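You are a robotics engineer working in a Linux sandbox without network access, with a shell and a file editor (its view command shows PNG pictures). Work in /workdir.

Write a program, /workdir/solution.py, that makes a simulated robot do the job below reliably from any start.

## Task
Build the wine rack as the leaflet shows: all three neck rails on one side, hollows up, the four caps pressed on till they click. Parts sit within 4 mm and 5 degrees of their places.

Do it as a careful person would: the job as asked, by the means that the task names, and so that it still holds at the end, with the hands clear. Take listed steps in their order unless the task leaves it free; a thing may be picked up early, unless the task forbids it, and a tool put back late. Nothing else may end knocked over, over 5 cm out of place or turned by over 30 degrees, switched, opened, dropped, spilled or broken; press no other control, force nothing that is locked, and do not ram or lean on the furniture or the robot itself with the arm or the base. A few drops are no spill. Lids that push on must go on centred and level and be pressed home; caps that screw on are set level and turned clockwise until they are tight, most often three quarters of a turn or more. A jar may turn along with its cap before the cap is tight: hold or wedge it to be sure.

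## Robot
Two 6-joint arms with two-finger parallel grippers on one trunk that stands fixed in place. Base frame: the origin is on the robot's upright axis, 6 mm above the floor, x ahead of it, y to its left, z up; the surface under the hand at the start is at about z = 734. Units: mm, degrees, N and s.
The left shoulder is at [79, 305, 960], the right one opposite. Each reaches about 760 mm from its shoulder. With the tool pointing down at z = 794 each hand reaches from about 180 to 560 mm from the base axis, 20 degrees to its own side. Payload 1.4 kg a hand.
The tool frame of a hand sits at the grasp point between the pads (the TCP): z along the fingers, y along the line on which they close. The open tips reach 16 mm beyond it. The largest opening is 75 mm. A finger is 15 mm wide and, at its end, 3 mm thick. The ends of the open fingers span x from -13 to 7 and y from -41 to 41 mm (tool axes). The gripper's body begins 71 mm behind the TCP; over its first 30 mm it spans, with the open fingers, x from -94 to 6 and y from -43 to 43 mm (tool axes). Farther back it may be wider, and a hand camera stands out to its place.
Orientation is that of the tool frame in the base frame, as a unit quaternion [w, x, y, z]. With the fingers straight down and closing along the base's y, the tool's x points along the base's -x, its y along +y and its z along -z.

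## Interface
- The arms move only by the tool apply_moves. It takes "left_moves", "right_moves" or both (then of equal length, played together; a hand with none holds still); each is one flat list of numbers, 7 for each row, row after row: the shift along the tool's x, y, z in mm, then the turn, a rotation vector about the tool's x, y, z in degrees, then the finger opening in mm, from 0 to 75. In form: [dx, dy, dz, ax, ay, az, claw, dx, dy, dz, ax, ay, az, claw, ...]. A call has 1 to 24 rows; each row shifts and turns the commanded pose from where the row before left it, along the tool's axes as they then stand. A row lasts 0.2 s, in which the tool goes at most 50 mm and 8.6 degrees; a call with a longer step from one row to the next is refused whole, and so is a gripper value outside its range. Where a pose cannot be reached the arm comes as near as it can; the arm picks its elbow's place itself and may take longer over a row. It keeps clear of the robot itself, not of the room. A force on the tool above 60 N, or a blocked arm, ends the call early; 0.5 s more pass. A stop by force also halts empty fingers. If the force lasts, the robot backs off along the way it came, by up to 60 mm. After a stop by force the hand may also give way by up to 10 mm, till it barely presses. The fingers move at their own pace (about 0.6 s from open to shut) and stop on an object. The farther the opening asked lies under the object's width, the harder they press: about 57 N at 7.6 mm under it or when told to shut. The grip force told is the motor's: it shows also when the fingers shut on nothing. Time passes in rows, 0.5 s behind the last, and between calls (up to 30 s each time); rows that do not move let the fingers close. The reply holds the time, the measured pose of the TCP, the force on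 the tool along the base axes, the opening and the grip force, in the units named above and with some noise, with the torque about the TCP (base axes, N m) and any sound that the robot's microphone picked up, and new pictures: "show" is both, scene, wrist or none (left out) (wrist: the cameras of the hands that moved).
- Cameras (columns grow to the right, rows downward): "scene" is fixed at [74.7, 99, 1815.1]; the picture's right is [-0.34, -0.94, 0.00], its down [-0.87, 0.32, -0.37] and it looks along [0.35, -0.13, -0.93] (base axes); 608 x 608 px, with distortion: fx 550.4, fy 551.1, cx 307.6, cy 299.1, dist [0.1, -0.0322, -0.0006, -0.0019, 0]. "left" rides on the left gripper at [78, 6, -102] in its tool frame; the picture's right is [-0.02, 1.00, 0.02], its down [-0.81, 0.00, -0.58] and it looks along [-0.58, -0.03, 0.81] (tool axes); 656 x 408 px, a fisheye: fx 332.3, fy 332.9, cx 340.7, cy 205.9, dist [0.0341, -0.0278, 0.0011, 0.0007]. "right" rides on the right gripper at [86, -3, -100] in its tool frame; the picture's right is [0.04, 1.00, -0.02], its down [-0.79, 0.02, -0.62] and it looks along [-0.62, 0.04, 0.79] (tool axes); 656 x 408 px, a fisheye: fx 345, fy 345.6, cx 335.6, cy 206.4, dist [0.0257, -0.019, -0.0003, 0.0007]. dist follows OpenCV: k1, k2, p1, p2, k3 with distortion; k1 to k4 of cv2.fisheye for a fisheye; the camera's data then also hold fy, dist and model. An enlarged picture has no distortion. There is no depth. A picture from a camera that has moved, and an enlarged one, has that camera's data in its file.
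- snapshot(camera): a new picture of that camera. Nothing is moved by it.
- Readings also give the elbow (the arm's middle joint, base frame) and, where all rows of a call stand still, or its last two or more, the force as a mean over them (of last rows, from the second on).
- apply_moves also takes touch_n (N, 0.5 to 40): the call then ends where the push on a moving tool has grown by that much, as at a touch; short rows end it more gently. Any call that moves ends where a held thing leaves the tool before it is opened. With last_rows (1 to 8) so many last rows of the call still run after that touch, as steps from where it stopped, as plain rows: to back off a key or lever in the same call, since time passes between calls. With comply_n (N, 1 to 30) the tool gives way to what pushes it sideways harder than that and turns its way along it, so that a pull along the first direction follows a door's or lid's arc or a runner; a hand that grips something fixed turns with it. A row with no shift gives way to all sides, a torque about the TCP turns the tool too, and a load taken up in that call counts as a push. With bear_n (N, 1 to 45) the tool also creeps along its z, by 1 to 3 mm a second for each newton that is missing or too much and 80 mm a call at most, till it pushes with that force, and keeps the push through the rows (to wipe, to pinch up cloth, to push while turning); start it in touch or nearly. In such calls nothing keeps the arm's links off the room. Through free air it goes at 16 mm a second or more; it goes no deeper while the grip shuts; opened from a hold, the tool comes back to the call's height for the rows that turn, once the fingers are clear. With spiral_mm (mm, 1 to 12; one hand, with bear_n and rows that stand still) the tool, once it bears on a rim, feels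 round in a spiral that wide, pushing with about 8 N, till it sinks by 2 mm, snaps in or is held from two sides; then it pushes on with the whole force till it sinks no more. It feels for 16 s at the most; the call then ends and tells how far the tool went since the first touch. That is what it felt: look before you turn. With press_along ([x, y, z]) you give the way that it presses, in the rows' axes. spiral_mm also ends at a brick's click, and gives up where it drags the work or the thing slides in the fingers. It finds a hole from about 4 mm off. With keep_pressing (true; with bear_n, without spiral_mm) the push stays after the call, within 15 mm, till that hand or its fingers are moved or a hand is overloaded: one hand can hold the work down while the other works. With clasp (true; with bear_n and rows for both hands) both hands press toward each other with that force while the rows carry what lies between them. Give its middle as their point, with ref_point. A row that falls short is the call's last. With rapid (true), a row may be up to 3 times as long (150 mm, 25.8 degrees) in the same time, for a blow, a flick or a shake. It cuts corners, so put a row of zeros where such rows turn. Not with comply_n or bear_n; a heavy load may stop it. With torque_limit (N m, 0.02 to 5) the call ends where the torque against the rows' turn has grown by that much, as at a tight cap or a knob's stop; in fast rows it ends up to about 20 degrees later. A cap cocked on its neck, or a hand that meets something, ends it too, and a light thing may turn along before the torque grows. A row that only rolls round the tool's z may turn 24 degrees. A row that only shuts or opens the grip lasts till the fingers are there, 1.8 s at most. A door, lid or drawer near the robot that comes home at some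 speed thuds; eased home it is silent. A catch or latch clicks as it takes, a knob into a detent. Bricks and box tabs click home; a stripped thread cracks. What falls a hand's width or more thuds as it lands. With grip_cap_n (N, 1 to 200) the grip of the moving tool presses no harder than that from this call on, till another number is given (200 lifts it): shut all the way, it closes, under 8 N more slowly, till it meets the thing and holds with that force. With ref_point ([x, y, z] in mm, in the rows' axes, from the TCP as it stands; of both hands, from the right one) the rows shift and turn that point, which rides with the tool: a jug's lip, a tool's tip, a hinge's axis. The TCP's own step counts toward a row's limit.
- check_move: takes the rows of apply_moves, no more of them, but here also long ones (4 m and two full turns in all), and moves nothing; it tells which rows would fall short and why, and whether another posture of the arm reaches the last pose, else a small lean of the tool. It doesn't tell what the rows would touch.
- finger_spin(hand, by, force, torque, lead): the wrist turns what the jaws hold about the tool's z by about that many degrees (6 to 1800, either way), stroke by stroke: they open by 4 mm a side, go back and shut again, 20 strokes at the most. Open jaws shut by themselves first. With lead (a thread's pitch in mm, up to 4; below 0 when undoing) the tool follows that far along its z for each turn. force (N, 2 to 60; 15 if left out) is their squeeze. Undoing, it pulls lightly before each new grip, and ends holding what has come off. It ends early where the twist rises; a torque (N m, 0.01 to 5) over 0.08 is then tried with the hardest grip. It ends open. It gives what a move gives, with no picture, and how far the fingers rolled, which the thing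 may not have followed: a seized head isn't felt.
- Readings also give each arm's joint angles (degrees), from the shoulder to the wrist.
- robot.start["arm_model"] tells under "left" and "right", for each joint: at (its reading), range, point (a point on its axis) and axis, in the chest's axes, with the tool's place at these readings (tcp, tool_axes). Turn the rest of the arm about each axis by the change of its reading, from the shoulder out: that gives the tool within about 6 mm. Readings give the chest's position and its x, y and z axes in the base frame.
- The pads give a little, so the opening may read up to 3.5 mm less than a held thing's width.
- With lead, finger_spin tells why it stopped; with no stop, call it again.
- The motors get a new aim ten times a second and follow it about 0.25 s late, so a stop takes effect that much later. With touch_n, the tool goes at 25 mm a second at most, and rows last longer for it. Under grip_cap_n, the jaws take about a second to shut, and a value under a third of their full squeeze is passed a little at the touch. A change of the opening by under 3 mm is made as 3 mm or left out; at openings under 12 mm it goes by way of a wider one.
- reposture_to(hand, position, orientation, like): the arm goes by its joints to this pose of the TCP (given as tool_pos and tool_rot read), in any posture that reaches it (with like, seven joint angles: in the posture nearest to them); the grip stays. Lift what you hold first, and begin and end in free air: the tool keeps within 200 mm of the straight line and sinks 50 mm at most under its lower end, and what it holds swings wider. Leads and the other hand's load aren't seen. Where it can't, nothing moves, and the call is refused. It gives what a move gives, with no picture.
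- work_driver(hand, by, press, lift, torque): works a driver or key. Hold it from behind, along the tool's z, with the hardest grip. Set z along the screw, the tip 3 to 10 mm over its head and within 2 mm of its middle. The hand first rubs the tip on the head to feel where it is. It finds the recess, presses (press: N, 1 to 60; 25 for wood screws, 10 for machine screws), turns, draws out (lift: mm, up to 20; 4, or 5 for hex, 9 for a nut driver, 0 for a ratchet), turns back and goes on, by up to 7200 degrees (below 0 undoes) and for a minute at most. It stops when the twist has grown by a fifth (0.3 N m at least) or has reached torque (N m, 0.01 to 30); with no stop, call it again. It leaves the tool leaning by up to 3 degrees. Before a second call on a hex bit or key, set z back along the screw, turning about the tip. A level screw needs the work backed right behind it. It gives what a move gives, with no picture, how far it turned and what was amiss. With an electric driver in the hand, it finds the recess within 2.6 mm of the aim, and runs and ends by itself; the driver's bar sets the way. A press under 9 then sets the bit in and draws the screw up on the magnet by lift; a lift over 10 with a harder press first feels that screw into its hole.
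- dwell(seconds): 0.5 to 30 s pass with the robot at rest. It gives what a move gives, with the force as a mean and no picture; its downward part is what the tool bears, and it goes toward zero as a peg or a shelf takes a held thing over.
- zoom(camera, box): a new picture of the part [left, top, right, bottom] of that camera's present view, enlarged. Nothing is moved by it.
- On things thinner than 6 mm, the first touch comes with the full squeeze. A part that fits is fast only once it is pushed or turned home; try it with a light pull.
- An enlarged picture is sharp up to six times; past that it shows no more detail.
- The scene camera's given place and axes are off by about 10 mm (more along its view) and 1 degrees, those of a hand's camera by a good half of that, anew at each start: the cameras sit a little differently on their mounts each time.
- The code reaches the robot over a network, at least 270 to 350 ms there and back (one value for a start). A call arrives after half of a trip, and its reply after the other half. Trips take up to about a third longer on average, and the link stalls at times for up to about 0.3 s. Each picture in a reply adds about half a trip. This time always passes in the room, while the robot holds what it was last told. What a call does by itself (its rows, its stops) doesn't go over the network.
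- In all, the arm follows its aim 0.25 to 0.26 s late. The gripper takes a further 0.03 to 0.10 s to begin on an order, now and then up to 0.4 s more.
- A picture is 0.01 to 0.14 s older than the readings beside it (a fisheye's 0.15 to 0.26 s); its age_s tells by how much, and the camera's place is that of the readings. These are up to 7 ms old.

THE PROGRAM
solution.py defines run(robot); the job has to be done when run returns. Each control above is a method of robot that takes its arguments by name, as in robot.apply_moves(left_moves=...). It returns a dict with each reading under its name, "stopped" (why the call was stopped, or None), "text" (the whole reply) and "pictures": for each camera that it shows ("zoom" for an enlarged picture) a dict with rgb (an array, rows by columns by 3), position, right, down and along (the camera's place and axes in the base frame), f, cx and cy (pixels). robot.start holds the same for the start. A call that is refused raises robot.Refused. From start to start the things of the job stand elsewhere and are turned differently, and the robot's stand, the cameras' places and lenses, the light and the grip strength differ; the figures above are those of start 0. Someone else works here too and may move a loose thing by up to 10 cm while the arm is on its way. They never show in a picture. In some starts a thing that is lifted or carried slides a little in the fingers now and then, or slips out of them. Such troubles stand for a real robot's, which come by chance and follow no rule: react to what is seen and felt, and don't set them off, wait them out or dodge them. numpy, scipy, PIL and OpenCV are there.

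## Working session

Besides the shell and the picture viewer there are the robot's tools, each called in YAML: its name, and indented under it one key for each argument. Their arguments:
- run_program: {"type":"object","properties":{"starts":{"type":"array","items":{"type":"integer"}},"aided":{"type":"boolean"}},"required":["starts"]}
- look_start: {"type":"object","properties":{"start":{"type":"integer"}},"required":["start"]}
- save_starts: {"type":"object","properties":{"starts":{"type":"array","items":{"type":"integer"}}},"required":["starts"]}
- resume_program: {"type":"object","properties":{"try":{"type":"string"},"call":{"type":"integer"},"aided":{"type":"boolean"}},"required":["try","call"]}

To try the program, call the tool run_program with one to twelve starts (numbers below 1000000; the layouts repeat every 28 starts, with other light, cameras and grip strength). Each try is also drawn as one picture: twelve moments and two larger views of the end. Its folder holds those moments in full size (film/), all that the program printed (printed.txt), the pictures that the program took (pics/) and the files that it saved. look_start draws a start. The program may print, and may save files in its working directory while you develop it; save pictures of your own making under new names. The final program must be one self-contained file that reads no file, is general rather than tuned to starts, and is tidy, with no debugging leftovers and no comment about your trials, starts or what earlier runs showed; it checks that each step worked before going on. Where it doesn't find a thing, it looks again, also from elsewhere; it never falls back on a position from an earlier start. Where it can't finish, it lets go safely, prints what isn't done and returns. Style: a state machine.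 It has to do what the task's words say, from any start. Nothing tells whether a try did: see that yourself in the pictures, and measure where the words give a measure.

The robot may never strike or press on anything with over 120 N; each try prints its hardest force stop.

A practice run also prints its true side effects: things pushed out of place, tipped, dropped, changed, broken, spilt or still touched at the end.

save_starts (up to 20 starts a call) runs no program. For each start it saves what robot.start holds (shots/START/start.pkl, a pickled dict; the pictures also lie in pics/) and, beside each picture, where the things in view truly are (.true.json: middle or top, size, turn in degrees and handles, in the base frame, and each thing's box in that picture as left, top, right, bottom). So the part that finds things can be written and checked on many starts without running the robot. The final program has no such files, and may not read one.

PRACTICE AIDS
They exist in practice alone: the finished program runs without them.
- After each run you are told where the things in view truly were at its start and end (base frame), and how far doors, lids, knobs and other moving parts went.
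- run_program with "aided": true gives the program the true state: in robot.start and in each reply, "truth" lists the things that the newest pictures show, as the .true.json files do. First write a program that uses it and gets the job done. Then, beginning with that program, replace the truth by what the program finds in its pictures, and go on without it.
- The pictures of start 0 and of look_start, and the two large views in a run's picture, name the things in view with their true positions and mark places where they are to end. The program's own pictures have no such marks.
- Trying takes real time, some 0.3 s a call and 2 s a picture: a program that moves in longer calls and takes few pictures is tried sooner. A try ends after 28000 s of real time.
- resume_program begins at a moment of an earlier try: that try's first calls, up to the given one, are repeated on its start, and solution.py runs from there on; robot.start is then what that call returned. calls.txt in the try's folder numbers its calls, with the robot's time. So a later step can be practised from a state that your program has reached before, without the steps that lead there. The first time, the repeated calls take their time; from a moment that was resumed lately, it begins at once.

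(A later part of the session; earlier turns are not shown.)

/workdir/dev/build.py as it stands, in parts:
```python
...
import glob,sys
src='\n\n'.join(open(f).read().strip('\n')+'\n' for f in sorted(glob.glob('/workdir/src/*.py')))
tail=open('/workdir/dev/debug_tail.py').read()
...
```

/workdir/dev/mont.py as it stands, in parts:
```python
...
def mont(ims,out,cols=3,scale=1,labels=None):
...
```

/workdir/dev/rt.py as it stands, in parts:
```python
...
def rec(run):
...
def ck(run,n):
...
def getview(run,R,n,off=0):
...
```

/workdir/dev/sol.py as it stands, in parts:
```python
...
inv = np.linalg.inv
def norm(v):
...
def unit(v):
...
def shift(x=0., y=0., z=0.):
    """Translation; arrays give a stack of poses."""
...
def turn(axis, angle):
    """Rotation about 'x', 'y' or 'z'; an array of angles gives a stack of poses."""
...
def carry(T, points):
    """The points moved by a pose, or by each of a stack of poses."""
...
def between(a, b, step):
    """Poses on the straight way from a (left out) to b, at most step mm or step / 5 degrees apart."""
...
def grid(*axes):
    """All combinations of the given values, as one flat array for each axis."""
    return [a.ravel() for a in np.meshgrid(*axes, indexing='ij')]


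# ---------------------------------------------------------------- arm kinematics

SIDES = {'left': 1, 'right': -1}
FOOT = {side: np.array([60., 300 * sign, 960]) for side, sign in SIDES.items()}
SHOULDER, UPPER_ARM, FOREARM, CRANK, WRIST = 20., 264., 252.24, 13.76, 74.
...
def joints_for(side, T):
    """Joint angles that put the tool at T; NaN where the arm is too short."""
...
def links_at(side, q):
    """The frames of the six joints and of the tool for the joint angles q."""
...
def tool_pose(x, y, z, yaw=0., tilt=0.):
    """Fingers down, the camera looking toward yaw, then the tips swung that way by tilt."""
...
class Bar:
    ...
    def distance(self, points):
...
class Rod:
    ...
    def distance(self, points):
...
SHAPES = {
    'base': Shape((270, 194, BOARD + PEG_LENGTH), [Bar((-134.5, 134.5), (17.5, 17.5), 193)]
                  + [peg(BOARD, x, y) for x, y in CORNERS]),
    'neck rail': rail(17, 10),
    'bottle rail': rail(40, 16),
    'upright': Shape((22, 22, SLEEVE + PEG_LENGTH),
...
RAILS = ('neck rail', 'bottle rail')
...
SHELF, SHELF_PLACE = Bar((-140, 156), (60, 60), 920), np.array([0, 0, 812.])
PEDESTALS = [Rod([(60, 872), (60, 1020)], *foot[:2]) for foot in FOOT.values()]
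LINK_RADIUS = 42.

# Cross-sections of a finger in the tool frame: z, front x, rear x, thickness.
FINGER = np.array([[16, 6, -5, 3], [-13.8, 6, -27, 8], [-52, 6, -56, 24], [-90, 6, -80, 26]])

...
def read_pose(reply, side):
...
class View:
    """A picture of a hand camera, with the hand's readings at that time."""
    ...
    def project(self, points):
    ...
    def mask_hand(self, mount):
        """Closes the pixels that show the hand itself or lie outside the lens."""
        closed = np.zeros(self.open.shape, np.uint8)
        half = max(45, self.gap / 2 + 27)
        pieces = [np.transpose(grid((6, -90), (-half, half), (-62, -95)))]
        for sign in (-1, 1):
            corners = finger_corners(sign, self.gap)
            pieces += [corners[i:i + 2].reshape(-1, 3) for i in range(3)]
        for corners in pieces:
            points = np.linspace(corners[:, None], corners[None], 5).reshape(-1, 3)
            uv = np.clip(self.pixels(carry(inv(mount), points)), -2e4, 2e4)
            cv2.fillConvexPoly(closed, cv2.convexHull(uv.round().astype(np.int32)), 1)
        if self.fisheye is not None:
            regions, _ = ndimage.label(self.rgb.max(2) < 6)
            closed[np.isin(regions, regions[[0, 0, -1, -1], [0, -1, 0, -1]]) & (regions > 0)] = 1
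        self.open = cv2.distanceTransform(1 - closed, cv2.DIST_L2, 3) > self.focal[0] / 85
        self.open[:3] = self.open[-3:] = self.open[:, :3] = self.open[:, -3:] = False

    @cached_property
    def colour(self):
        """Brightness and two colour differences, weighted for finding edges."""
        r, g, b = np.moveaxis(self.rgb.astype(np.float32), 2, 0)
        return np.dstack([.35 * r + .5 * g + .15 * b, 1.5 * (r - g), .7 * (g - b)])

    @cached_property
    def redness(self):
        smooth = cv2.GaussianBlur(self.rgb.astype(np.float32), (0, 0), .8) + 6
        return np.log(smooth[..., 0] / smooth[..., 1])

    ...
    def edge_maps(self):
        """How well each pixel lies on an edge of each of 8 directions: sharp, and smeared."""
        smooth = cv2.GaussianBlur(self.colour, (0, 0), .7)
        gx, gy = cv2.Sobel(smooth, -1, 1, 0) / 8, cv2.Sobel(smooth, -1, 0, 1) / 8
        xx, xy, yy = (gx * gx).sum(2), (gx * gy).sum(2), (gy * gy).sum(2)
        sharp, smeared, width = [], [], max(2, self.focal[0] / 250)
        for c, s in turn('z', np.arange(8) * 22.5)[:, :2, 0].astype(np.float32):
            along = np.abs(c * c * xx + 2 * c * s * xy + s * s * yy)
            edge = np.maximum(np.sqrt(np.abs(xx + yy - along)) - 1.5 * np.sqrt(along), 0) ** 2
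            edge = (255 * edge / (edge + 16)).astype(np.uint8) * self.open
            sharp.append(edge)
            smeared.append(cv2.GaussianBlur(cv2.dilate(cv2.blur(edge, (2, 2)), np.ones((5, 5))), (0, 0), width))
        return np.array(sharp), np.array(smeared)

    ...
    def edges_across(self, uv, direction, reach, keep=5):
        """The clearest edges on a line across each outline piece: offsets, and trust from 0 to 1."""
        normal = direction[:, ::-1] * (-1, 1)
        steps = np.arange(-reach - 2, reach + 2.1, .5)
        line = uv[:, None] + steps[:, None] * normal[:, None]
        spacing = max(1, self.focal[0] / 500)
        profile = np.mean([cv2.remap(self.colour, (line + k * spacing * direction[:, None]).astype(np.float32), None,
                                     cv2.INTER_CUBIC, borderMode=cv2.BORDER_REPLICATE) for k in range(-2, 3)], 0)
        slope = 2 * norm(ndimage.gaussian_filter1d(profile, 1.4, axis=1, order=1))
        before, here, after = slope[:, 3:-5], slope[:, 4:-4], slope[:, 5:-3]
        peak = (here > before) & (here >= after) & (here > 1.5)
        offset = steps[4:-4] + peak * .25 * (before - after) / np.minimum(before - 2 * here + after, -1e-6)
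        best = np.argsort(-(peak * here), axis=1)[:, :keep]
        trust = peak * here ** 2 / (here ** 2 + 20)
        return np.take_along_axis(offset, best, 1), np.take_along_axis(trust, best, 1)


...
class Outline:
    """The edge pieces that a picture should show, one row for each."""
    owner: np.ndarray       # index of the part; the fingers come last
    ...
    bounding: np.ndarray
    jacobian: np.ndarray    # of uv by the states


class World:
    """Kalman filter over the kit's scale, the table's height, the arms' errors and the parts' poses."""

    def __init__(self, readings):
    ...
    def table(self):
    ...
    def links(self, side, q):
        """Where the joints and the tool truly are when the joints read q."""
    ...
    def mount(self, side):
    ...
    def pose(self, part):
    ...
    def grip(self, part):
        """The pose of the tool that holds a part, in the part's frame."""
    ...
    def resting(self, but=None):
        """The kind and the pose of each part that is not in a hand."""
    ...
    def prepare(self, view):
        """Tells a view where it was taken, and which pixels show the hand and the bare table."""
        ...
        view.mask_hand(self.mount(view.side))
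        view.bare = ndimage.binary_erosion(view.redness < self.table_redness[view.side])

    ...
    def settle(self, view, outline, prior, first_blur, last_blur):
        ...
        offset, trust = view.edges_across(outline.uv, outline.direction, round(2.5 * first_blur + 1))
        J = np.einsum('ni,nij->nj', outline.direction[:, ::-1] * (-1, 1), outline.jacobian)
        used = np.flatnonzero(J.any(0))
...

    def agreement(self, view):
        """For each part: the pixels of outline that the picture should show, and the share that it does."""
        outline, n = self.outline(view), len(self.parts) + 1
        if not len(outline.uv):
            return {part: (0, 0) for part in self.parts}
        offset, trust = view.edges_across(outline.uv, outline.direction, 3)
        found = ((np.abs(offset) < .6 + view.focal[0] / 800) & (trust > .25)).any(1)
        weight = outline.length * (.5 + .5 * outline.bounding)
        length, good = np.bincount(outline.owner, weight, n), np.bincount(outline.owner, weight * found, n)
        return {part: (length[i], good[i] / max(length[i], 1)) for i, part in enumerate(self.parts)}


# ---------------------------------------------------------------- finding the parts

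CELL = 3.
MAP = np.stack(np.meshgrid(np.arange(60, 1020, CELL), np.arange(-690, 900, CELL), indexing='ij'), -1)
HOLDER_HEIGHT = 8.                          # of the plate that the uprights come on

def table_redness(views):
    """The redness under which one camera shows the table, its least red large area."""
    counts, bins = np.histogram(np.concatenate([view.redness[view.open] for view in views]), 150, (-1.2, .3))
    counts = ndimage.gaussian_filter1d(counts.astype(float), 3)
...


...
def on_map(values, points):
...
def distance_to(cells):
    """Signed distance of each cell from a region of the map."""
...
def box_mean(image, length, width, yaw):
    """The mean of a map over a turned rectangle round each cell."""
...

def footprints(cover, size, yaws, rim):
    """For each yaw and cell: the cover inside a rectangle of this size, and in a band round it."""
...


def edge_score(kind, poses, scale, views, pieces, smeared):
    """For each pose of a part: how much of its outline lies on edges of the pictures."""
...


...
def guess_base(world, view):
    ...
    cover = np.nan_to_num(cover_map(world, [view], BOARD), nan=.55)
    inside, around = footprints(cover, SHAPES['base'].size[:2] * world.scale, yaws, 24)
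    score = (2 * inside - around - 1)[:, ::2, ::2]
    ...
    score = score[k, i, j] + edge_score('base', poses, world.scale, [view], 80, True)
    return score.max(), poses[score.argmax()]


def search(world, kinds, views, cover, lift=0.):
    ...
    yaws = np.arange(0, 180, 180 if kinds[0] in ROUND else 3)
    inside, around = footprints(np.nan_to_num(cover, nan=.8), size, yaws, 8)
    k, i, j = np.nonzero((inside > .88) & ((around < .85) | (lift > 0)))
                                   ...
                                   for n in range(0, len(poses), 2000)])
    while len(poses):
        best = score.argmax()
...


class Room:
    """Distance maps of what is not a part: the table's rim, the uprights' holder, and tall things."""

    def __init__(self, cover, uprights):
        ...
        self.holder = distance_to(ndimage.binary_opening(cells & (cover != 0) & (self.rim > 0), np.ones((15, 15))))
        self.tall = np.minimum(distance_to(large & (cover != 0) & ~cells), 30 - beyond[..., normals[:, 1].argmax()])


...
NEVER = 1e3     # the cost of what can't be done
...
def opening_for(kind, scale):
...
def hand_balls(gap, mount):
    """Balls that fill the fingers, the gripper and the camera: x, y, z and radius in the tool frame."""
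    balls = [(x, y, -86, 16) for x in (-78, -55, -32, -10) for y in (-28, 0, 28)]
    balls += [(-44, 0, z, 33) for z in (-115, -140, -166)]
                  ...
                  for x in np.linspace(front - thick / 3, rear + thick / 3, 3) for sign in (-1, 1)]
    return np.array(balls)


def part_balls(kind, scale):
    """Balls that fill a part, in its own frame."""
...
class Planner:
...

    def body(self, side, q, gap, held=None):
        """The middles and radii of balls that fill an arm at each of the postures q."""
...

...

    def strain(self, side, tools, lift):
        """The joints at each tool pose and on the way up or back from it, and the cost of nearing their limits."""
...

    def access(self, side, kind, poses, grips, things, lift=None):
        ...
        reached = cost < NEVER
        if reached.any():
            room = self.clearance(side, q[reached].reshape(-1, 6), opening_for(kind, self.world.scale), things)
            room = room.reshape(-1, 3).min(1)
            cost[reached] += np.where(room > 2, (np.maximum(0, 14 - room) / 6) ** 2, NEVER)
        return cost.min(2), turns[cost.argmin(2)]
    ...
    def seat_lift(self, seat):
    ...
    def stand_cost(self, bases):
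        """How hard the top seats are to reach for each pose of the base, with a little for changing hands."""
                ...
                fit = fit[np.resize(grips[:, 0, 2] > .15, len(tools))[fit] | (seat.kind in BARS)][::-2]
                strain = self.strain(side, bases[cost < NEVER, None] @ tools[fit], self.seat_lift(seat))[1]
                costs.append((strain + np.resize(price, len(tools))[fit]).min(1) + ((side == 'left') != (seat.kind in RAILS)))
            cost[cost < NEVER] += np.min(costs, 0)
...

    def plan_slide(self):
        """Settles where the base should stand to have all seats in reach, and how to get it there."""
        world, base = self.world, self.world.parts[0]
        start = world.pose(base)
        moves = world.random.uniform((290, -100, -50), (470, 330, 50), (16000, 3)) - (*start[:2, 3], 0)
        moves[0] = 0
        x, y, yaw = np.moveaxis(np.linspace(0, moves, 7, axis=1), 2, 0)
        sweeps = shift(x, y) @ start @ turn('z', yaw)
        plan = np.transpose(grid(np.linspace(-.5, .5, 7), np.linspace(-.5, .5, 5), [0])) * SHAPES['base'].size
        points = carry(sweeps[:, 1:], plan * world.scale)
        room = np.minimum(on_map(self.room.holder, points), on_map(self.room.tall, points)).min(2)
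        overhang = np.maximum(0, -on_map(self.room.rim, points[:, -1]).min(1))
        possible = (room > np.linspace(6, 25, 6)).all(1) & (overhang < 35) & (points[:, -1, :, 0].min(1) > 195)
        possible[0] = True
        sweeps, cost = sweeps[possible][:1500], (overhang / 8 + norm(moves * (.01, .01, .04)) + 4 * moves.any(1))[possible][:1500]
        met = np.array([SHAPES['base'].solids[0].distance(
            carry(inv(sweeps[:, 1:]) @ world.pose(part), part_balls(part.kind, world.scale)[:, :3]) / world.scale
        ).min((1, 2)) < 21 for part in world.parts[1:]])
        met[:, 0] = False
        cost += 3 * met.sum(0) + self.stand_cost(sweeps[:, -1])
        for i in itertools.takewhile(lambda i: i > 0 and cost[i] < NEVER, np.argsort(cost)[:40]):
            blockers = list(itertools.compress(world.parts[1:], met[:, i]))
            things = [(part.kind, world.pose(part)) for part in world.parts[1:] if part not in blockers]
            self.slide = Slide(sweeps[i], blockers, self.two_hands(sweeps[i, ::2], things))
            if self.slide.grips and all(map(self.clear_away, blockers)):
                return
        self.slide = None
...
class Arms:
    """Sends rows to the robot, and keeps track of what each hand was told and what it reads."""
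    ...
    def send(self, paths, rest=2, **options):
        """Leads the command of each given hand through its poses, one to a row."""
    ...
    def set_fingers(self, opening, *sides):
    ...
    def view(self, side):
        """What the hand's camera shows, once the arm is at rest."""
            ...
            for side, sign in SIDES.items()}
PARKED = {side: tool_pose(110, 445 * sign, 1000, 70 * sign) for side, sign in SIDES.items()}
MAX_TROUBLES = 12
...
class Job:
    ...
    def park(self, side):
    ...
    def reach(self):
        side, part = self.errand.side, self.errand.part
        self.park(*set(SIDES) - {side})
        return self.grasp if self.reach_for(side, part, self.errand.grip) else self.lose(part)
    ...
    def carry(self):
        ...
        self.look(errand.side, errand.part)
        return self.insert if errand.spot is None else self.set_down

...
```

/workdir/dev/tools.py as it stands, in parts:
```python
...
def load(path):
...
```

View /workdir/v/a.png

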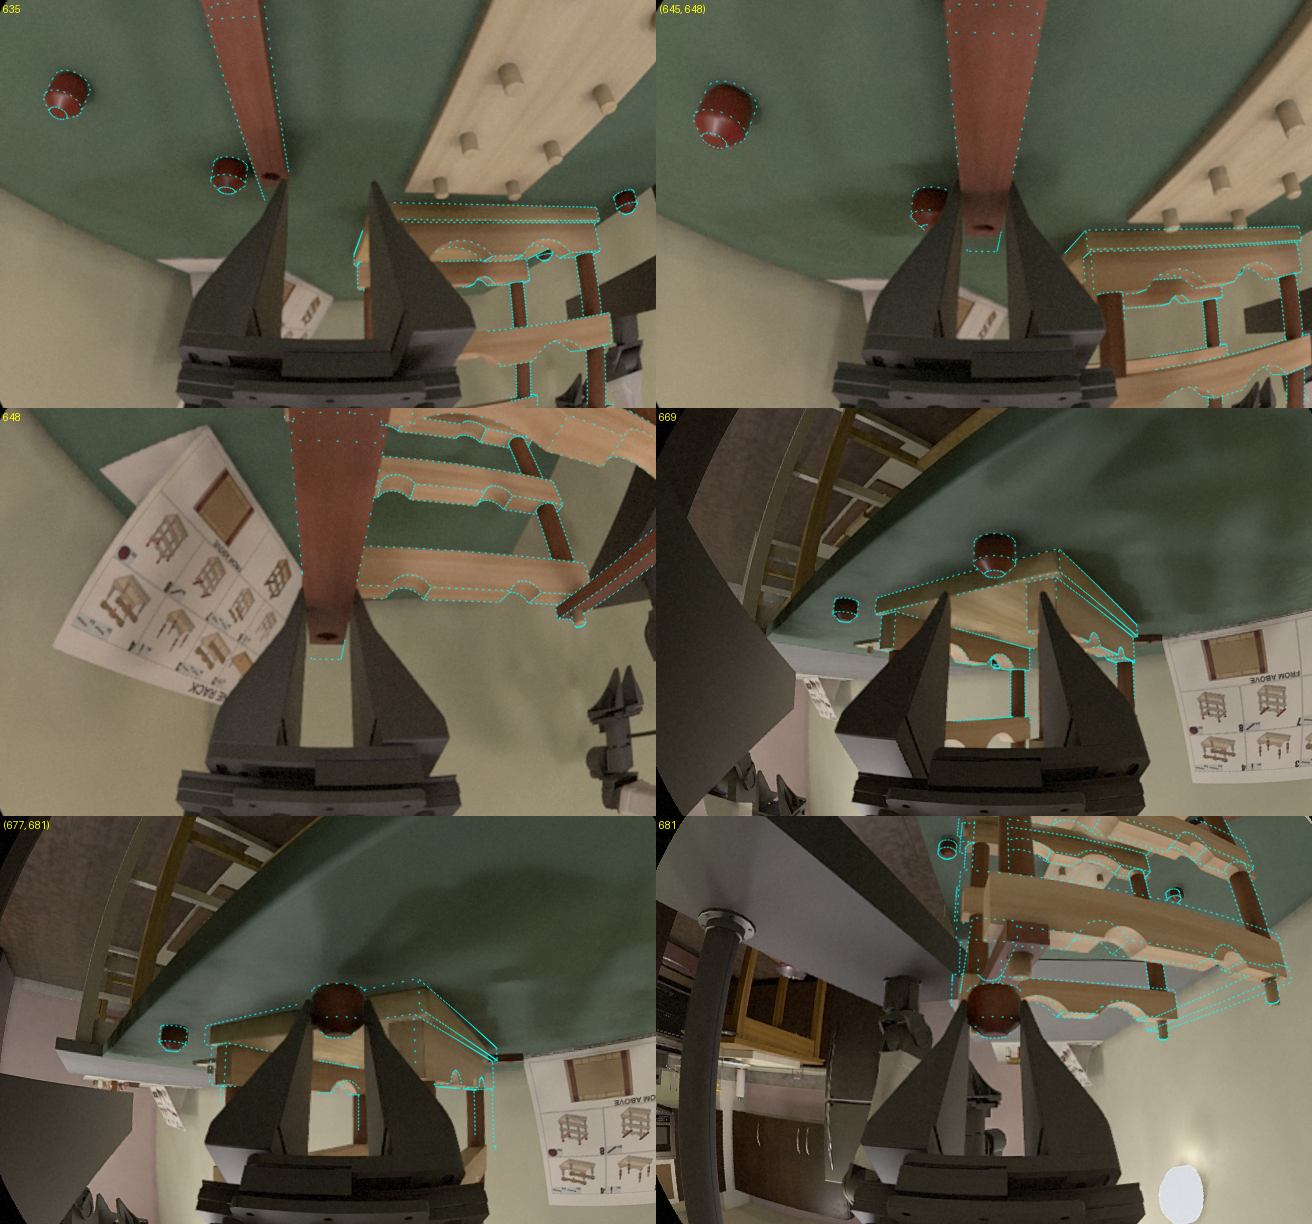

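```bash
cd /workdir && sed -n '/^REACH #16/,/^GRASP #2/p' runs/012_start6/printed.txt | grep -v '^  1[89][0-9] \|^  2' | cut -c1-190 | tail -22; echo; sed -n '/^REACH/,/^SET_DOWN/p' runs/012_start8/printed.txt | grep -v '^  [0-9]* [lr][12][0-9] ' | cut -c1-170 | tail -24; cd dev; python - <<'EOF'
from rt import *
R=rec('012_start0');j=ck('012_start0',669);w=j.world
for n in (669,670,671,674):
    L=w.links('left',joints_for('left',read_pose(R[n][3],'left')))
    print(n,w.distance(carry(L[3],[(-72,0,74),(-66,0,35)]),w.resting())-(36,28))
EOF
```

```text
Trouble: stopped in row 11 (right hand): the held thing left the tool; the commanded pose is now the measured one.
RECOVER #178 done 1 t543 
  179 l4 gap36.7 F[1.3 0.6 -1.3] 
SEARCH #181 done 1 t546 
    see base(440,0.96)[1.0 -1.6 -0.6 -0.1 -0.1 0.1] low: s0.9245
    see base(766,0.98)[-0.1 -1.2 0.3 -0.1 0.1 0.1] low: s0.9245
CHOOSE #190 done 1 t570 
REACH #190 done 1 t573 left bottle rail cost 4 tilt 5 lean 0 at [-4.4 0.0 21.1] from [501.8 334.1 746.3] to seat [355.6 -62.6 762.9]
    see base(0,0.00)[0.0 -1.1 -0.7 -0.0 0.0 0.1] bottle rail(621,0.89)[1.1 -0.0 -0.6 -0.1 -0.0 0.0] low: s0.9245
GRASP #194 done 1 t584 
    see base(0,0.00)[0.8 -0.5 0.5 0.0 -0.0 0.0] bottle rail(464,0.87)[1.2 -0.2 -0.2 -0.4 -0.2 0.2] low: s0.9245
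CARRY #204 done 1 t597 
    see base(177,0.99)[-0.3 -0.1 0.7 0.0 0.1 0.1] bottle rail(464,0.95)[-0.1 -0.1 0.0 -0.1 0.1 -0.1] low: s0.9244
INSERT #207 done 1 t610 
    see base(186,1.00)[0.3 0.4 -0.2 -0.0 -0.0 -0.0] bottle rail(464,0.98)[-0.0 0.0 0.0 -0.0 0.1 -0.0] low: s0.9245
    see base(303,0.99)[-0.2 1.5 -0.4 -0.0 0.0 -0.0] bottle rail(465,0.81)[-0.1 0.1 0.2 0.1 0.0 -0.1] low: s0.9245
RELEASE #218 done 1 t634 
    see base(367,0.99)[-0.4 -0.7 0.7 -0.0 0.0 0.1] bottle rail(741,0.86)[0.6 0.7 0.7 -0.2 0.0 0.1] low: s0.9246
CHOOSE #222 done 2 t641 
REACH #222 done 2 t643 left upright cost 3 tilt 60 lean 0 at [-2.3 4.1 82.9] from [497.2 -217.1 754.3] to spot [342.0 533.6 746.3]
    see base(0,0.00)[0.8 -1.0 -1.2 0.1 0.0 0.1] upright(355,0.99)[0.5 1.6 -1.1 -0.1 0.1 0.1] low: s0.9247
GRASP #225 done 2 t651 

    see base(0,0.00)[-0.8 -0.8 0.2 0.0 0.1 -0.0] side tie(451,1.00)[0.2 -0.0 -0.1 -0.0 0.0 -0.0] low: s1.0407
SET_DOWN #51 done 0 t304 
REACH #81 done 0 t370 left neck rail cost 25 tilt 18 lean -24 at [-103.9 1.4 23.9] from [715.1 352.6 740.8] to spot [588.6 529.6 740.8]
  85 l4 gap39.0 F[-0.4 -0.1 -1.6] grip[158.2 268.9 -272.8 3.1 25.8 87.6] 
  88 l2 gap39.0 F[-5.0 0.1 0.7] grip[-1.5 0.5 -50.9 0.0 -0.4 0.3] 
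    see base(0,0.00)[0.6 -1.8 -0.6 -0.1 -0.2 0.1] neck rail(848,0.97)[1.8 -0.5 0.8 0.1 -0.2 0.1] low: s1.0414
GRASP #88 done 0 t389 
  89 l5 gap39.0 F[-8.2 1.3 0.8] grip[-0.6 0.8 -29.4 -0.0 0.1 -0.3] 
  90 l5 gap39.0 F[-11.5 0.8 1.3] grip[1.7 -1.7 -5.4 0.3 0.0 -0.4] 
  91 l3 gap39.0 F[4.1 -0.8 -0.1] grip[0.3 0.0 -4.4 -0.0 0.2 0.1] 
  92 l4 gap35.1 F[4.3 -0.5 -0.4] grip[0.9 1.4 -4.0 -0.3 0.1 0.5] 
  93 l3 gap35.1 F[1.2 -0.6 0.2] grip[-1.0 -1.5 -0.2 0.1 0.1 -0.1] 
  94 l3 gap35.1 F[2.4 -0.4 0.6] grip[-0.2 -1.2 -0.5 0.3 -0.0 0.0] 
  95 l3 gap35.1 F[9.0 -1.1 -0.3] grip[0.3 -1.2 -0.0 0.6 -0.0 -0.0] 
  96 l3 gap35.1 F[-11.0 1.2 1.8] grip[0.1 1.2 -0.6 -0.4 -0.1 0.1] 
  97 l3 gap35.1 F[-4.7 0.2 2.3] grip[-0.4 1.2 -0.3 -0.3 0.0 -0.1] 
  98 l4 gap22.8 F[-4.9 0.2 3.6] grip[-2.0 -2.6 -1.3 0.2 0.1 -0.7] 
  99 l4 gap22.8 F[-2.8 0.5 -2.4] goal[167.1 -149.0 4.6 -18.7 -17.3 85.0] 
  100 l2 gap22.8 F[-1.6 0.5 -2.0] goal[167.1 -148.9 4.6 -18.7 -17.3 85.0] 
    see base(0,0.00)[1.9 -0.6 2.2 -0.0 -0.0 0.3] neck rail(475,0.91)[5.7 3.5 5.8 -0.1 -1.1 2.1] low: s1.0401
CARRY #100 done 0 t411 
  103 l2 gap22.8 F[4.3 -29.5 13.4] goal[47.2 -1.1 48.5 6.4 -6.4 -3.2] the left forearm leant on something, up to 43 N hardest press of base, trunk or arm so far: 45 N 
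    see base(0,0.00)[1.0 -1.9 -3.6 0.0 -0.3 0.2] neck rail(484,1.00)[0.2 -0.5 -0.3 -0.1 0.0 -0.2] low: n1(500,0.06) b2(675,0.27) n3(478,0.14) b4(588,0.14) b5(372,0.49) s1
SET_DOWN #103 done 0 t435 
669 [34. 42.]
670 [30.08 42.  ]
671 [13.69 42.  ]
674 [11.18 42.  ]
```

```bash
cd /workdir && grep -B12 -m1 'held thing left' runs/012_start6/printed.txt | cut -c1-150 | tail -6; grep -h -m1 'held thing left' runs/01[01]*/printed.txt | cut -c1-150; grep '^REACH #1[5-7]' runs/012_start6/printed.txt; cd dev; cat > probe_arm.py <<'EOF'
import pickle
def run(robot):
    w=World({s:read_pose(robot.start,s) for s in SIDES});a=Arms(robot,w);D=[]
    a.set_fingers(40,'left')
    a.send({'right':between(a.command['right'],tool_pose(330,-60,1040,80,58),40)})
    for T in (tool_pose(300,230,900,0,0),tool_pose(300,230,900,-90,0),tool_pose(300,230,900,-15,40),tool_pose(230,100,900,-50,0)):
        a.send({'left':between(a.command['left'],T,40)});a.view('right');D.append(('right',a.reply,''))
    pickle.dump((robot.start,D),open('data.pkl','wb'));print('\n'*3000)
EOF
cat sol.py probe_arm.py > ../solution.py
```

```text
  175 r4 gap19.9 F[-1.1 -2.4 0.1] grip[-0.1 0.4 0.2 -0.0 -0.1 -0.2] 
  176 r4 gap19.9 F[3.5 5.0 -2.8] goal[-81.7 792.6 6.8 -6.8 -5.3 84.0] 
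  177 r2 gap19.9 F[3.0 5.0 -1.6] goal[-81.8 792.6 6.8 -6.8 -5.3 84.0] 
    see base(0,0.00)[0.5 -0.4 0.8 -0.1 -0.0 0.0] bottle rail(394,0.88)[1.6 0.2 2.2 -0.6 -0.2 0.2] low: s0.9244
CARRY #177 done 1 t533 
  178 r22 gap0.0 F[0.0 1.0 -0.1] goal[-97.3 751.6 82.6 -7.8 -5.4 83.9] stopped in row 11 (right hand): the held thing left the tool; the commanded pos
  523 l15 gap0.0 F[0.1 -0.8 -0.9] goal[-174.3 84.5 38.1 -5.8 7.3 -103.5] stopped in row 4 (left hand): the held thing left the tool; the commanded pos
REACH #163 done 1 t509 right bottle rail cost 15 tilt 30 lean -8 at [-92.9 0.2 19.8] from [359.3 317.2 746.2] to spot [466.7 -474.5 746.2]
```

run_program:
  starts: [0]

```text
start 0: the program ran to its end; ended at 22 s after 10 calls; force stops 0; side effects: none; picture: runs/014_start0/film.png
truly, at the start (base frame, mm): wine rack base middle [449.0, -85.0, 769.0], turned 171.0 degrees; neck rail middle [327.0, 251.0, 750.0], turned 79.0 degrees; bottle rail middle [525.0, 303.0, 750.0], turned -109.0 degrees; rack upright middle [361.0, -239.0, 801.0], turned -77.0 degrees; rack upright middle [336.0, -273.0, 801.0], turned -86.0 degrees; rack upright middle [312.0, -302.0, 801.0], turned 180.0 degrees; rack upright middle [288.0, -358.0, 801.0], turned 76.0 degrees; neck rail middle [419.0, 295.0, 750.0], turned -114.0 degrees; bottle rail middle [455.0, 265.0, 750.0], turned 66.0 degrees; rack upright middle [400.0, -264.0, 801.0], turned 81.0 degrees; rack upright middle [379.0, -312.0, 801.0], turned 131.0 degrees; rack upright middle [367.0, -349.0, 801.0], turned 162.0 degrees; rack upright middle [348.0, -384.0, 801.0], turned 164.0 degrees; neck rail middle [561.0, 239.0, 750.0], turned 76.0 degrees; bottle rail middle [595.0, 126.0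, 750.0], turned -105.0 degrees; side tie middle [201.0, -264.0, 739.0], turned -105.0 degrees
truly, at the end (base frame, mm): wine rack base middle [449.0, -85.0, 769.0], turned 171.0 degrees; neck rail middle [327.0, 251.0, 750.0], turned 79.0 degrees; bottle rail middle [525.0, 303.0, 750.0], turned -109.0 degrees; rack upright middle [361.0, -239.0, 801.0], turned -77.0 degrees; rack upright middle [336.0, -273.0, 801.0], turned -86.0 degrees; rack upright middle [312.0, -302.0, 801.0], turned 180.0 degrees; rack upright middle [288.0, -358.0, 801.0], turned 76.0 degrees; neck rail middle [419.0, 295.0, 750.0], turned -114.0 degrees; bottle rail middle [455.0, 265.0, 750.0], turned 66.0 degrees; rack upright middle [400.0, -264.0, 801.0], turned 81.0 degrees; rack upright middle [379.0, -312.0, 801.0], turned 131.0 degrees; rack upright middle [367.0, -349.0, 801.0], turned 162.0 degrees; rack upright middle [348.0, -384.0, 801.0], turned 164.0 degrees; neck rail middle [561.0, 239.0, 750.0], turned 76.0 degrees; bottle rail middle [595.0, 126.0, 750.0], turned -105.0 degrees; side tie middle [201.0, -264.0, 739.0], turned -105.0 degrees
```

```bash
cd /workdir/dev; cat > t28.py <<'EOF'
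from rt import *
LB={1:[(0,0,z,42) for z in (0,53,106,159,212)],2:[(0,0,0,50),(-25,0,55,48),(-18,0,110,40),(-10,0,160,38),(0,0,210,40)],3:[(-5,0,0,47),(0,0,40,40),(-35,0,74,36),(-72,0,74,36),(-66,0,35,28)]}
w=ck('012_start0',600).world;st,D=pickle.load(open('../runs/014_start0/data.pkl','rb'));ims=[]
for s,r,_ in D:
    v=View(s,r['pictures'][s],r);w.prepare(v);L=w.links('left',joints_for('left',read_pose(r,'left')))
    z=3;im=cv2.resize((255*(v.rgb/255.)**.55).astype(np.uint8),None,fx=z,fy=z,interpolation=cv2.INTER_CUBIC)
    for k,b in {6:hand_balls(40,w.mount('left')),**LB}.items():
        for x in np.array(b,float):
            p=carry(L[k],x[:3]);u=(v.project(p)+.5)*z
            if x[3]>5: cv2.circle(im,tuple(u.astype(int)),int(z*v.focal[0]*np.arcsin(x[3]/norm(p-v.pose[:3,3]))),(0,255,255),1)
    c=(v.project(carry(L[6],(-20,0,-130)))*z).astype(int);im=np.pad(im,((400,400),(400,400),(0,0)))[c[1]:c[1]+800,c[0]+100:c[0]+700]
    ims.append(im[::-1,::-1].copy())
mont(ims,'/workdir/v/a.png',4,.75,range(4))
EOF
python t28.py
```

```text
(no output)
```

View /workdir/v/a.png

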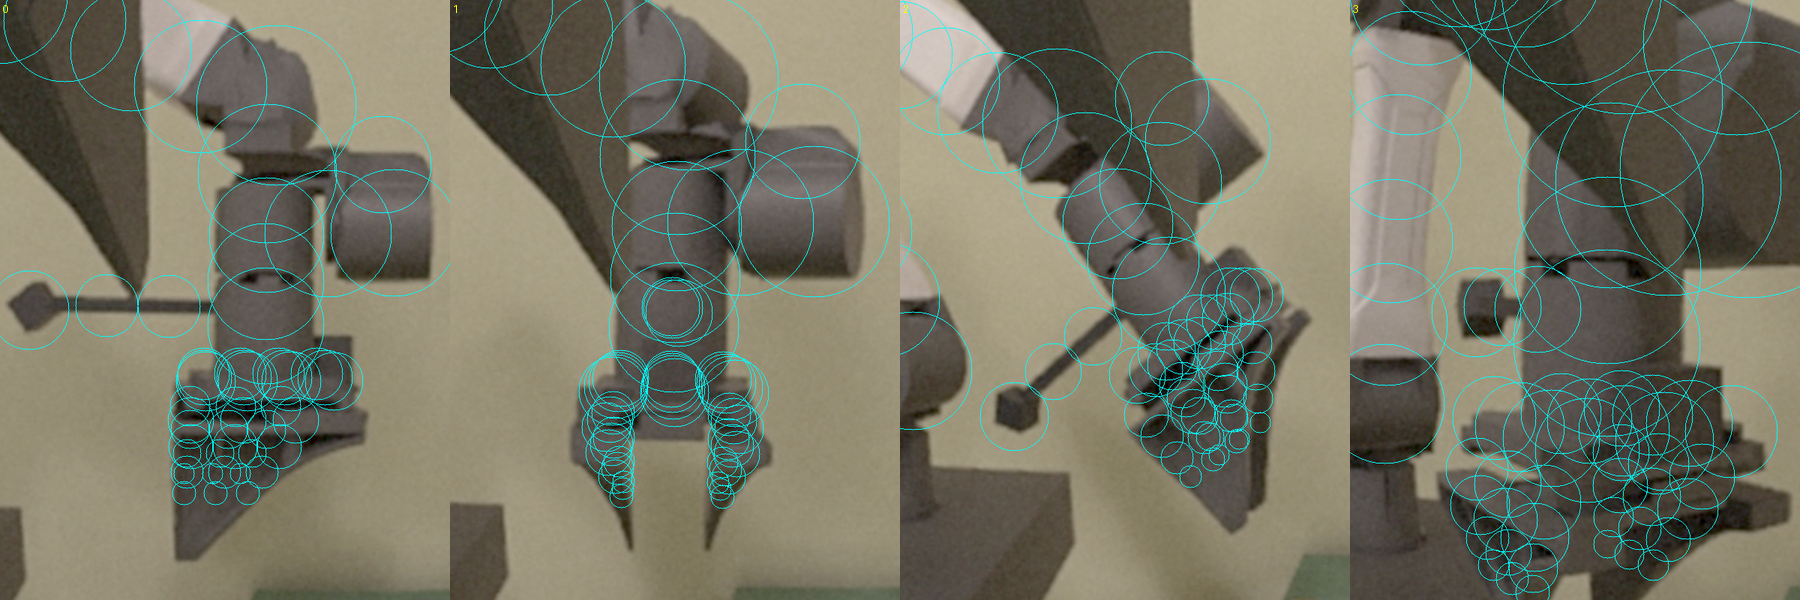

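```bash
cd /workdir && cat > dev/ed.py <<'EOF'
import glob
def sub(old,new,count=1):
    hits=[f for f in sorted(glob.glob('/workdir/src/*.py')) if old in open(f).read()]
    assert len(hits)==1 and (count==0 or open(hits[0]).read().count(old)==count),(hits,old[:70])
    s=open(hits[0]).read();open(hits[0],'w').write(s.replace(old,new))
def block(start,end,new):
    """replace from `start` up to (not including) `end`; end=None -> end of file"""
    hits=[f for f in sorted(glob.glob('/workdir/src/*.py')) if start in open(f).read()]
    assert len(hits)==1,(hits,start)
    s=open(hits[0]).read();assert s.count(start)==1,start
    i=s.index(start);j=len(s) if end is None else s.index(end,i+len(start))
    open(hits[0],'w').write(s[:i]+new+s[j:])
EOF
cd dev && python - <<'EOF'
from ed import *
sub('''    return [a.ravel() for a in np.meshgrid(*axes, indexing='ij')]
''','''    return [a.ravel() for a in np.meshgrid(*axes, indexing='ij')]


def in_batches(function, items, size):
    """Applies a function to an array bit by bit, which saves memory."""
    return np.concatenate([[]] + [function(items[i:i + size]) for i in range(0, len(items), size)])
''')
sub('''LINK_RADIUS = 42.
''','''
# Balls that fill the upper arm, the forearm and the wrist: x, y, z and radius in the frame of each link.
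ARM_BALLS = {1: [(0, 0, z, 42) for z in (0, 53, 106, 159, 212)],
             2: [(0, 0, 0, 50), (-25, 0, 55, 48), (-18, 0, 110, 40), (-10, 0, 160, 38), (0, 0, 210, 40)],
             3: [(0, 0, 0, 46), (0, 0, 40, 38), (-62, 0, 50, 38), (-62, 0, 78, 38)]}
''')
sub("FINGER = np.array([[16, 6, -5, 3], [-13.8, 6, -27, 8], [-52, 6, -56, 24], [-90, 6, -80, 26]])",
    "FINGER = np.array([[16, 6, -5, 3], [-13.8, 6, -32, 8], [-36, 6, -60, 17], [-50, 6, -97, 23], [-90, 6, -97, 26]])")
sub("for i in range(3)]\n        for corners","for i in range(len(FINGER) - 1)]\n        for corners")
sub('''    @cached_property
    def colour(self):''','''    def colour(self):''')
sub('''    @cached_property
    def redness(self):''','''    def redness(self):''')
sub("cv2.GaussianBlur(self.colour,","cv2.GaussianBlur(self.colour(),")
sub('''        spacing = max(1, self.focal[0] / 500)
        profile = np.mean([cv2.remap(self.colour,''','''        spacing, colour = max(1, self.focal[0] / 500), self.colour()
        profile = np.mean([cv2.remap(colour,''')
sub("view.redness < self","view.redness() < self")
sub("view.redness[view.open]","view.redness()[view.open]")
block("def footprints(","def edge_score",'''def footprint(cover, size, yaw, rim):
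    """For each cell: the cover inside a rectangle of this size, and in a band round it."""
    inner, tight, wide = (box_mean(cover, *(size + extra), yaw) for extra in (-rim, rim, 3 * rim))
    share = float(np.prod(size + rim) / np.prod(size + 3 * rim))
    return inner, (wide - share * tight) / (1 - share)


''')
block("    inside, around = footprints(cover, SHAPES['base']","    return score.max(), poses",'''    prints = (footprint(cover, SHAPES['base'].size[:2] * world.scale, yaw, 24) for yaw in yaws)
    score = np.array([2 * inside[::2, ::2] - around[::2, ::2] - 1 for inside, around in prints])
    k, i, j = np.unravel_index(np.argsort(-score, axis=None)[:1500], score.shape)
    poses = shift(*MAP[2 * i, 2 * j].T, world.table) @ turn('z', yaws[k])
    score = score[k, i, j] + in_batches(lambda some: edge_score('base', some, world.scale, [view], 80, True), poses, 200)
''')
block("    inside, around = footprints(np.nan_to_num","    while len(poses):",'''    cover, places = np.nan_to_num(cover, nan=.8), []
    for yaw in yaws:
        inside, around = footprint(cover, size, yaw, 8)
        fit = (inside > .88) & ((around < .85) | (lift > 0))
        places.append(np.c_[MAP[fit], np.full(fit.sum(), yaw), around[fit] + world.random.random(fit.sum())])
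    places = np.concatenate(places)
    x, y, yaw, _ = places[np.argsort(places[:, 3])[:20000]].T
    poses = shift(x, y, world.table + lift) @ turn('z', yaw)
    poses = poses[world.distance(poses[:, :3, 3] + 10 * Z, world.resting()) > 7]
    score = in_batches(lambda some: edge_score(kinds[0], some, world.scale, views, 24, True), poses, 400)
''')
sub('''        self.tall = np.minimum(distance_to(large & (cover != 0) & ~cells), 30 - beyond[..., normals[:, 1].argmax()])''',
'''        self.tall = distance_to(large & (cover != 0) & ~cells)
        self.wall = -beyond[..., normals[:, 1].argmax()]''')
sub('''the table's rim, the uprights' holder, and tall things."""''','''the table's rim, the uprights' holder, tall things, the wall."""''')
block("    balls = [(x, y, -86, 16)","    return np.array(balls)",'''    balls = [(x, y, -86, 17) for x in (-78, -55, -32, -10) for y in (-28, 0, 28)]
    balls += [(-44, 0, z, 33) for z in (-115, -140, -166)]
    balls += [(*carry(mount, (0, 0, -10)), 21), (45, 0, -125, 16), (10, 0, -125, 16)]
    for z in (14.5, 9, 2, -6, -15, -26, -39, -56):
        front, rear, thick = (np.interp(-z, -FINGER[:, 0], FINGER[:, k]) for k in (1, 2, 3))
        balls += [(x, sign * (gap + thick) / 2, z, thick / 2)
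                  for x in np.linspace(front - thick / 3, rear + thick / 2, 3 + (z < -10)) for sign in (-1, 1)]
''')
block("    def body(self","    def strain(",'''    def body(self, side, q, gap):
        """The middles and radii of balls that fill an arm at the postures q: as it truly is, and as it reads."""
        balls = {6: hand_balls(gap, self.world.mount(side)), **ARM_BALLS}
        points = [np.concatenate([carry(links[k], np.array(own)[:, :3]) for k, own in balls.items()], 1)
                  for links in (self.world.links(side, q), links_at(side, q))]
        return np.array(points), np.concatenate(list(balls.values()))[:, 3]

    @staticmethod
    def apart(one, other):
        """The gap between two arms' bodies, judged by their large balls and their fingertips."""
        (a, r), (b, s) = ((points[..., (radii > 15) | (radii < 2), :], radii[(radii > 15) | (radii < 2)])
                          for points, radii in (one, other))
        squares = (a ** 2).sum(3)[..., None] + (b ** 2).sum(3)[..., None, :] - 2 * a @ np.swapaxes(b, 2, 3)
        return (np.sqrt(squares) - r[:, None] - s).min((0, 2, 3))

    def clearance(self, side, postures, gap, things, held=None):
        """For each posture: the least room round the arm. Fingertips may come close to the table."""
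        world, room, other = self.world, self.room, OTHER[side]
        other = self.body(other, joints_for(other, world.readings[other])[None], 40)
        load = part_balls(held.kind, world.scale) if held else np.zeros((0, 4))
        hold = inv(world.grip(held)) if held else np.eye(4)

        def from_trunk(points, radii):
            pedestals = np.min([pedestal.distance(points) for pedestal in PEDESTALS], 0) + NEVER * (radii > 40)
            return np.minimum(SHELF.distance(points - SHELF_PLACE), pedestals)

        def least_room(q):
            (points, as_read), radii = body = self.body(side, q, gap)
            allowed = np.minimum((from_trunk(as_read, radii) - radii).min(1) - 10, self.apart(body, other) - 22)
            points = np.concatenate([points, carry(world.links(side, q)[6] @ hold, load[:, :3])], 1)
            radii, height = np.r_[radii, load[:, 3]], points[..., 2] - world.table
            distance = np.min([world.distance(points, things), from_trunk(points, radii), on_map(room.wall, points),
                               height + 12 * (radii < 4), np.maximum(on_map(room.holder, points), height - 35),
                               on_map(room.tall, points) + np.minimum(.2 * height, 25)], 0)
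            return np.minimum((distance - radii).min(1), allowed)

        return in_batches(least_room, postures, 400)

''')
sub("SIDES = {'left': 1, 'right': -1}\n","SIDES, OTHER = {'left': 1, 'right': -1}, {'left': 'right', 'right': 'left'}\n")
sub("self.park(*set(SIDES) - {side})","self.park(OTHER[side])",0)
sub('''        if reached.any():
            room = self.clearance(side, q[reached].reshape(-1, 6), opening_for(kind, self.world.scale), things)
            room = room.reshape(-1, 3).min(1)
            cost[reached] +=''','''        room = self.clearance(side, q[reached].reshape(-1, 6), opening_for(kind, self.world.scale), things)
        room = room.reshape(-1, 3).min(1)
        cost[reached] +=''')
sub('''                strain = self.strain(side, bases[cost < NEVER, None] @ tools[fit], self.seat_lift(seat))[1]
                costs.append((strain + np.resize(price, len(tools))[fit]).min(1) + ((side == 'left') != (seat.kind in RAILS)))''',
'''                extra = np.resize(price, len(tools))[fit] + ((side == 'left') != (seat.kind in RAILS))
                costs.append(in_batches(
                    lambda some: (self.strain(side, some[:, None] @ tools[fit], self.seat_lift(seat))[1] + extra).min(1),
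                    bases[cost < NEVER], 100))''')
block("    def plan_slide(self):","        for i in itertools.takewhile",'''    def plan_slide(self):
        """Settles where the base should stand to have all seats in reach, and how to get it there."""
        world, room, start = self.world, self.room, self.world.pose(self.world.parts[0])
        plan = np.transpose(grid(np.linspace(-.5, .5, 7), np.linspace(-.5, .5, 5), [0])) * SHAPES['base'].size

        def sweeps_of(moves):
            x, y, yaw = np.moveaxis(np.linspace(0, moves, 7, axis=1), 2, 0)
            return shift(x, y) @ start @ turn('z', yaw)

        def effort(moves):
            points = carry(sweeps_of(moves)[:, 1:], plan * world.scale)
            free = np.minimum(on_map(room.holder, points), on_map(room.tall, points)).min(2) > np.linspace(6, 25, 6)
            overhang = np.maximum(0, -on_map(room.rim, points[:, -1]).min(1))
            possible = free.all(1) & (overhang < 35) & (points[:, -1, :, 0].min(1) > 195)
            return np.where(possible, 4 + overhang / 8 + norm(moves * (.01, .01, .04)), NEVER)

        moves = world.random.uniform((290, -100, -50), (470, 330, 50), (16000, 3)) - (*start[:2, 3], 0)
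        cost = in_batches(effort, moves, 1000)
        moves[0] = cost[0] = 0
        sweeps, cost = sweeps_of(moves[cost < NEVER][:1500]), cost[cost < NEVER][:1500]
        met = np.array([SHAPES['base'].solids[0].distance(
            carry(inv(sweeps[:, 1:]) @ world.pose(part), part_balls(part.kind, world.scale)[:, :3]) / world.scale
        ).min((1, 2)) < 21 for part in world.parts[1:]])
        met[:, 0] = False
        cost += 3 * met.sum(0) + self.stand_cost(sweeps[:, -1])
''')
sub("PARKED = {side: tool_pose(110, 445 * sign, 1000, 70 * sign) for side, sign in SIDES.items()}",
    "PARKED = {'left': tool_pose(178, 399, 1000, 40), 'right': tool_pose(110, -445, 1000, -70)}")
EOF
python build.py; python t22.py 009_start31; cat t12.py
```

```text
import 116
load 132
cal 173 0.6334762573242188
base 242 14.5853750705719
parts 243 34.92031240463257
obs 250 36.94253134727478
slide 250 42.61961340904236
err 253 45.766382932662964
from tools import *
import glob,copy
ims=[]
for p in (sorted(glob.glob('/workdir/runs/009*'))+[f'008_start{n}' for n in (12,14,17,19,23,26)])[int(sys.argv[1])::2]:
    n=int(p.split('start')[1]);st,V=load(p.split('/')[-1]);P,s=truth(n);B=[T for k,T in P if k=='base'][0]
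    t=time.time()
    w=World({h:read_pose(st,h) for h in SIDES})
    calibrate_cameras(w,[v for v in V if v.gap>70])
    for v in V: w.prepare(v)
    base=find_base(w,V);t1=time.time()-t
    room=find_parts(w,V)
    A=[w.observe(v) for v in V]
    G=min((B@turn('z',a)@inv(w.pose(base)) for a in(0,180)),key=lambda T:abs(heading(T)))
    print(n%28,round(t1),round(time.time()-t),len(w.parts),round(w.scale-s,3),round(min(q.score for q in w.parts[1:]),2),round(w.table-B[2,3],1),untwist(G),np.round(max(min([norm((G@w.pose(q))[:2,3]-Q[:2,3]) for kk,Q in P if kk==q.kind and kk!='side tie'] or [0]) for q in w.parts),1),flush=True)
    pickle.dump((w,room),open(f'world{n%28}.pkl','wb'))
    D=w.distance(np.dstack([MAP,0*room.rim+w.table+10]),w.parts)
    im=np.dstack([room.tall<0,(room.rim>0)*.3,room.holder<0])+(D<0)[...,None]
    ims.append((im.clip(0,1)*255).astype(np.uint8)[::-1,::-1])
pickle.dump(ims,open(f'/tmp/ims{sys.argv[1]}.pkl','wb'))
```

```bash
cd /workdir/dev && python - <<'EOF'
from ed import *
block("    def agreement(self, view):",None,'''    def agreement(self, view):
        """For each part, with all that it carries: the pixels of outline that should show, and the share that does.

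        The share is that along the part's worst axis, as the sides of a bar say nothing about its ends.
        """
        outline = self.outline(view)
        if not len(outline.uv):
            return {part: (0, 0) for part in self.parts}
        offset, trust = view.edges_across(outline.uv, outline.direction, 3)
        found = ((np.abs(offset) < 1.3) & (trust > .2)).any(1)
        weight, agreement = outline.length * (.5 + .5 * outline.bounding), {}
        for part in self.parts:
            motions = unit(np.swapaxes(outline.jacobian[..., part.states][..., :3], 1, 2))
            facing = weight[:, None] * (motions * outline.normal[:, None]).sum(2) ** 2
            agreement[part] = facing.sum(0).max(), ((found @ facing + 8) / (facing.sum(0) + 10)).min()
        return agreement
''')
sub('''    jacobian: np.ndarray    # of uv by the states
''','''    jacobian: np.ndarray    # of uv by the states

    @property
    def normal(self):
        return self.direction[:, ::-1] * (-1, 1)
''')
sub("np.einsum('ni,nij->nj', outline.direction[:, ::-1] * (-1, 1), outline.jacobian)","np.einsum('ni,nij->nj', outline.normal, outline.jacobian)")
EOF
python build.py; cat > t29.py <<'EOF'
from rt import *
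import collections
S=collections.defaultdict(list)
for run in sys.argv[1:]:
    R=rec(run)
    for f in sorted(glob.glob(f'../runs/{run}/ck*.pkl')):
        n,name=int(f.split('/ck')[1][:4]),f.split('/ck')[1][5:-4]
        if n not in R or not R[n][3]['pictures']: continue
        j=ck(run,n);w=j.world;v=getview(run,R,n);w.prepare(v);A=w.agreement(v)
        if name=='choose':
            e=ck(run,n-1)
            if not e.errand: continue
            p=w.parts[e.world.parts.index(e.errand.part)]
        elif j.errand: p=j.errand.part
        else: continue
        S[p.kind[-4:],name if name!='set_down' else 'insert'].append((A[p][1],A[p][0],f'{run[9:]}:{n}'))
        if A[j.base][0]>100: S['base',''].append((A[j.base][1],A[j.base][0],f'{run[9:]}:{n}'))
for k,v in sorted(S.items()): print(k,len(v),'median %.2f'%np.median([x[0] for x in v]),*(f'{a:.2f}({b:.0f},{c})' for a,b,c in sorted(v)[:7]))
EOF
python t29.py 012_start0 012_start23 012_start6 012_start17 010_start1
```

```text
Traceback (most recent call last):
  File "/workdir/dev/t29.py", line 9, in <module>
    j=ck(run,n);w=j.world;v=getview(run,R,n);w.prepare(v);A=w.agreement(v)
  File "/workdir/dev/rt.py", line 12, in ck
    job=Job.__new__(Job);job.__dict__=U(open(f,'rb')).load()
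                                      ~~~~~~~~~~~~~~~~~~~~^^
  File "/workdir/dev/rt.py", line 11, in persistent_load
    def persistent_load(s,name): return getattr(sol,name)
                                        ~~~~~~~^^^^^^^^^^
AttributeError: module 'sol' has no attribute 'BaseMove'
```

```bash
cd /workdir/dev && python t29.py 012_start0 012_start23 012_start6 012_start17
```

```text
(' tie', 'choose') 5 median 0.84 0.07(365,0:661) 0.80(624,0:118) 0.84(392,0:629) 0.95(610,0:175) 0.98(235,23:302)
(' tie', 'grasp') 6 median 0.93 0.13(359,0:635) 0.80(345,0:607) 0.91(50,23:275) 0.94(500,17:124) 0.95(572,0:159) 0.95(584,0:98)
(' tie', 'insert') 5 median 0.80 0.05(351,0:648) 0.80(332,0:111) 0.80(351,0:168) 0.85(270,0:618) 0.93(109,23:294)
('base', '') 135 median 0.94 0.36(2039,0:681) 0.63(1477,0:661) 0.73(252,0:168) 0.74(136,23:612) 0.75(338,0:175) 0.76(169,23:335) 0.80(594,0:247)
('cap', 'choose') 7 median 0.61 0.51(136,23:180) 0.57(141,23:81) 0.58(146,23:159) 0.61(141,23:58) 0.70(117,17:120) 0.71(131,6:477) 0.80(0,17:72)
('cap', 'grasp') 8 median 0.62 0.52(133,23:140) 0.57(125,23:161) 0.58(119,17:41) 0.59(115,6:454) 0.66(128,23:61) 0.68(102,17:106) 0.70(127,23:42)
('cap', 'insert') 7 median 0.80 0.66(151,23:174) 0.67(102,0:681) 0.76(142,23:73) 0.80(110,17:114) 0.84(132,6:468) 0.85(142,23:152) 0.87(139,23:52)
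('ight', 'choose') 25 median 0.98 0.91(507,23:632) 0.92(477,23:454) 0.93(483,6:308) 0.94(370,0:460) 0.94(414,0:268) 0.95(429,6:332) 0.96(475,23:556)
('ight', 'grasp') 25 median 0.97 0.90(322,6:287) 0.93(364,23:335) 0.94(378,23:587) 0.94(340,23:119) 0.94(358,0:247) 0.95(373,0:402) 0.96(284,6:225)
('ight', 'insert') 26 median 0.98 0.90(241,0:417) 0.92(154,0:480) 0.97(128,0:288) 0.97(294,23:128) 0.97(161,0:320) 0.97(181,0:507) 0.97(250,6:495)
('rail', 'choose') 19 median 0.91 0.78(655,23:534) 0.79(568,6:447) 0.84(655,23:500) 0.86(655,23:235) 0.87(631,6:222) 0.87(560,0:553) 0.90(531,0:604)
('rail', 'grasp') 20 median 0.88 0.79(389,6:167) 0.80(608,23:473) 0.80(519,17:79) 0.81(536,0:525) 0.82(665,23:242) 0.82(511,6:424) 0.83(593,0:181)
('rail', 'insert') 19 median 0.95 0.57(432,23:484) 0.78(368,6:104) 0.82(359,6:124) 0.82(279,0:350) 0.83(364,23:221) 0.84(403,0:590) 0.90(355,6:207)
```

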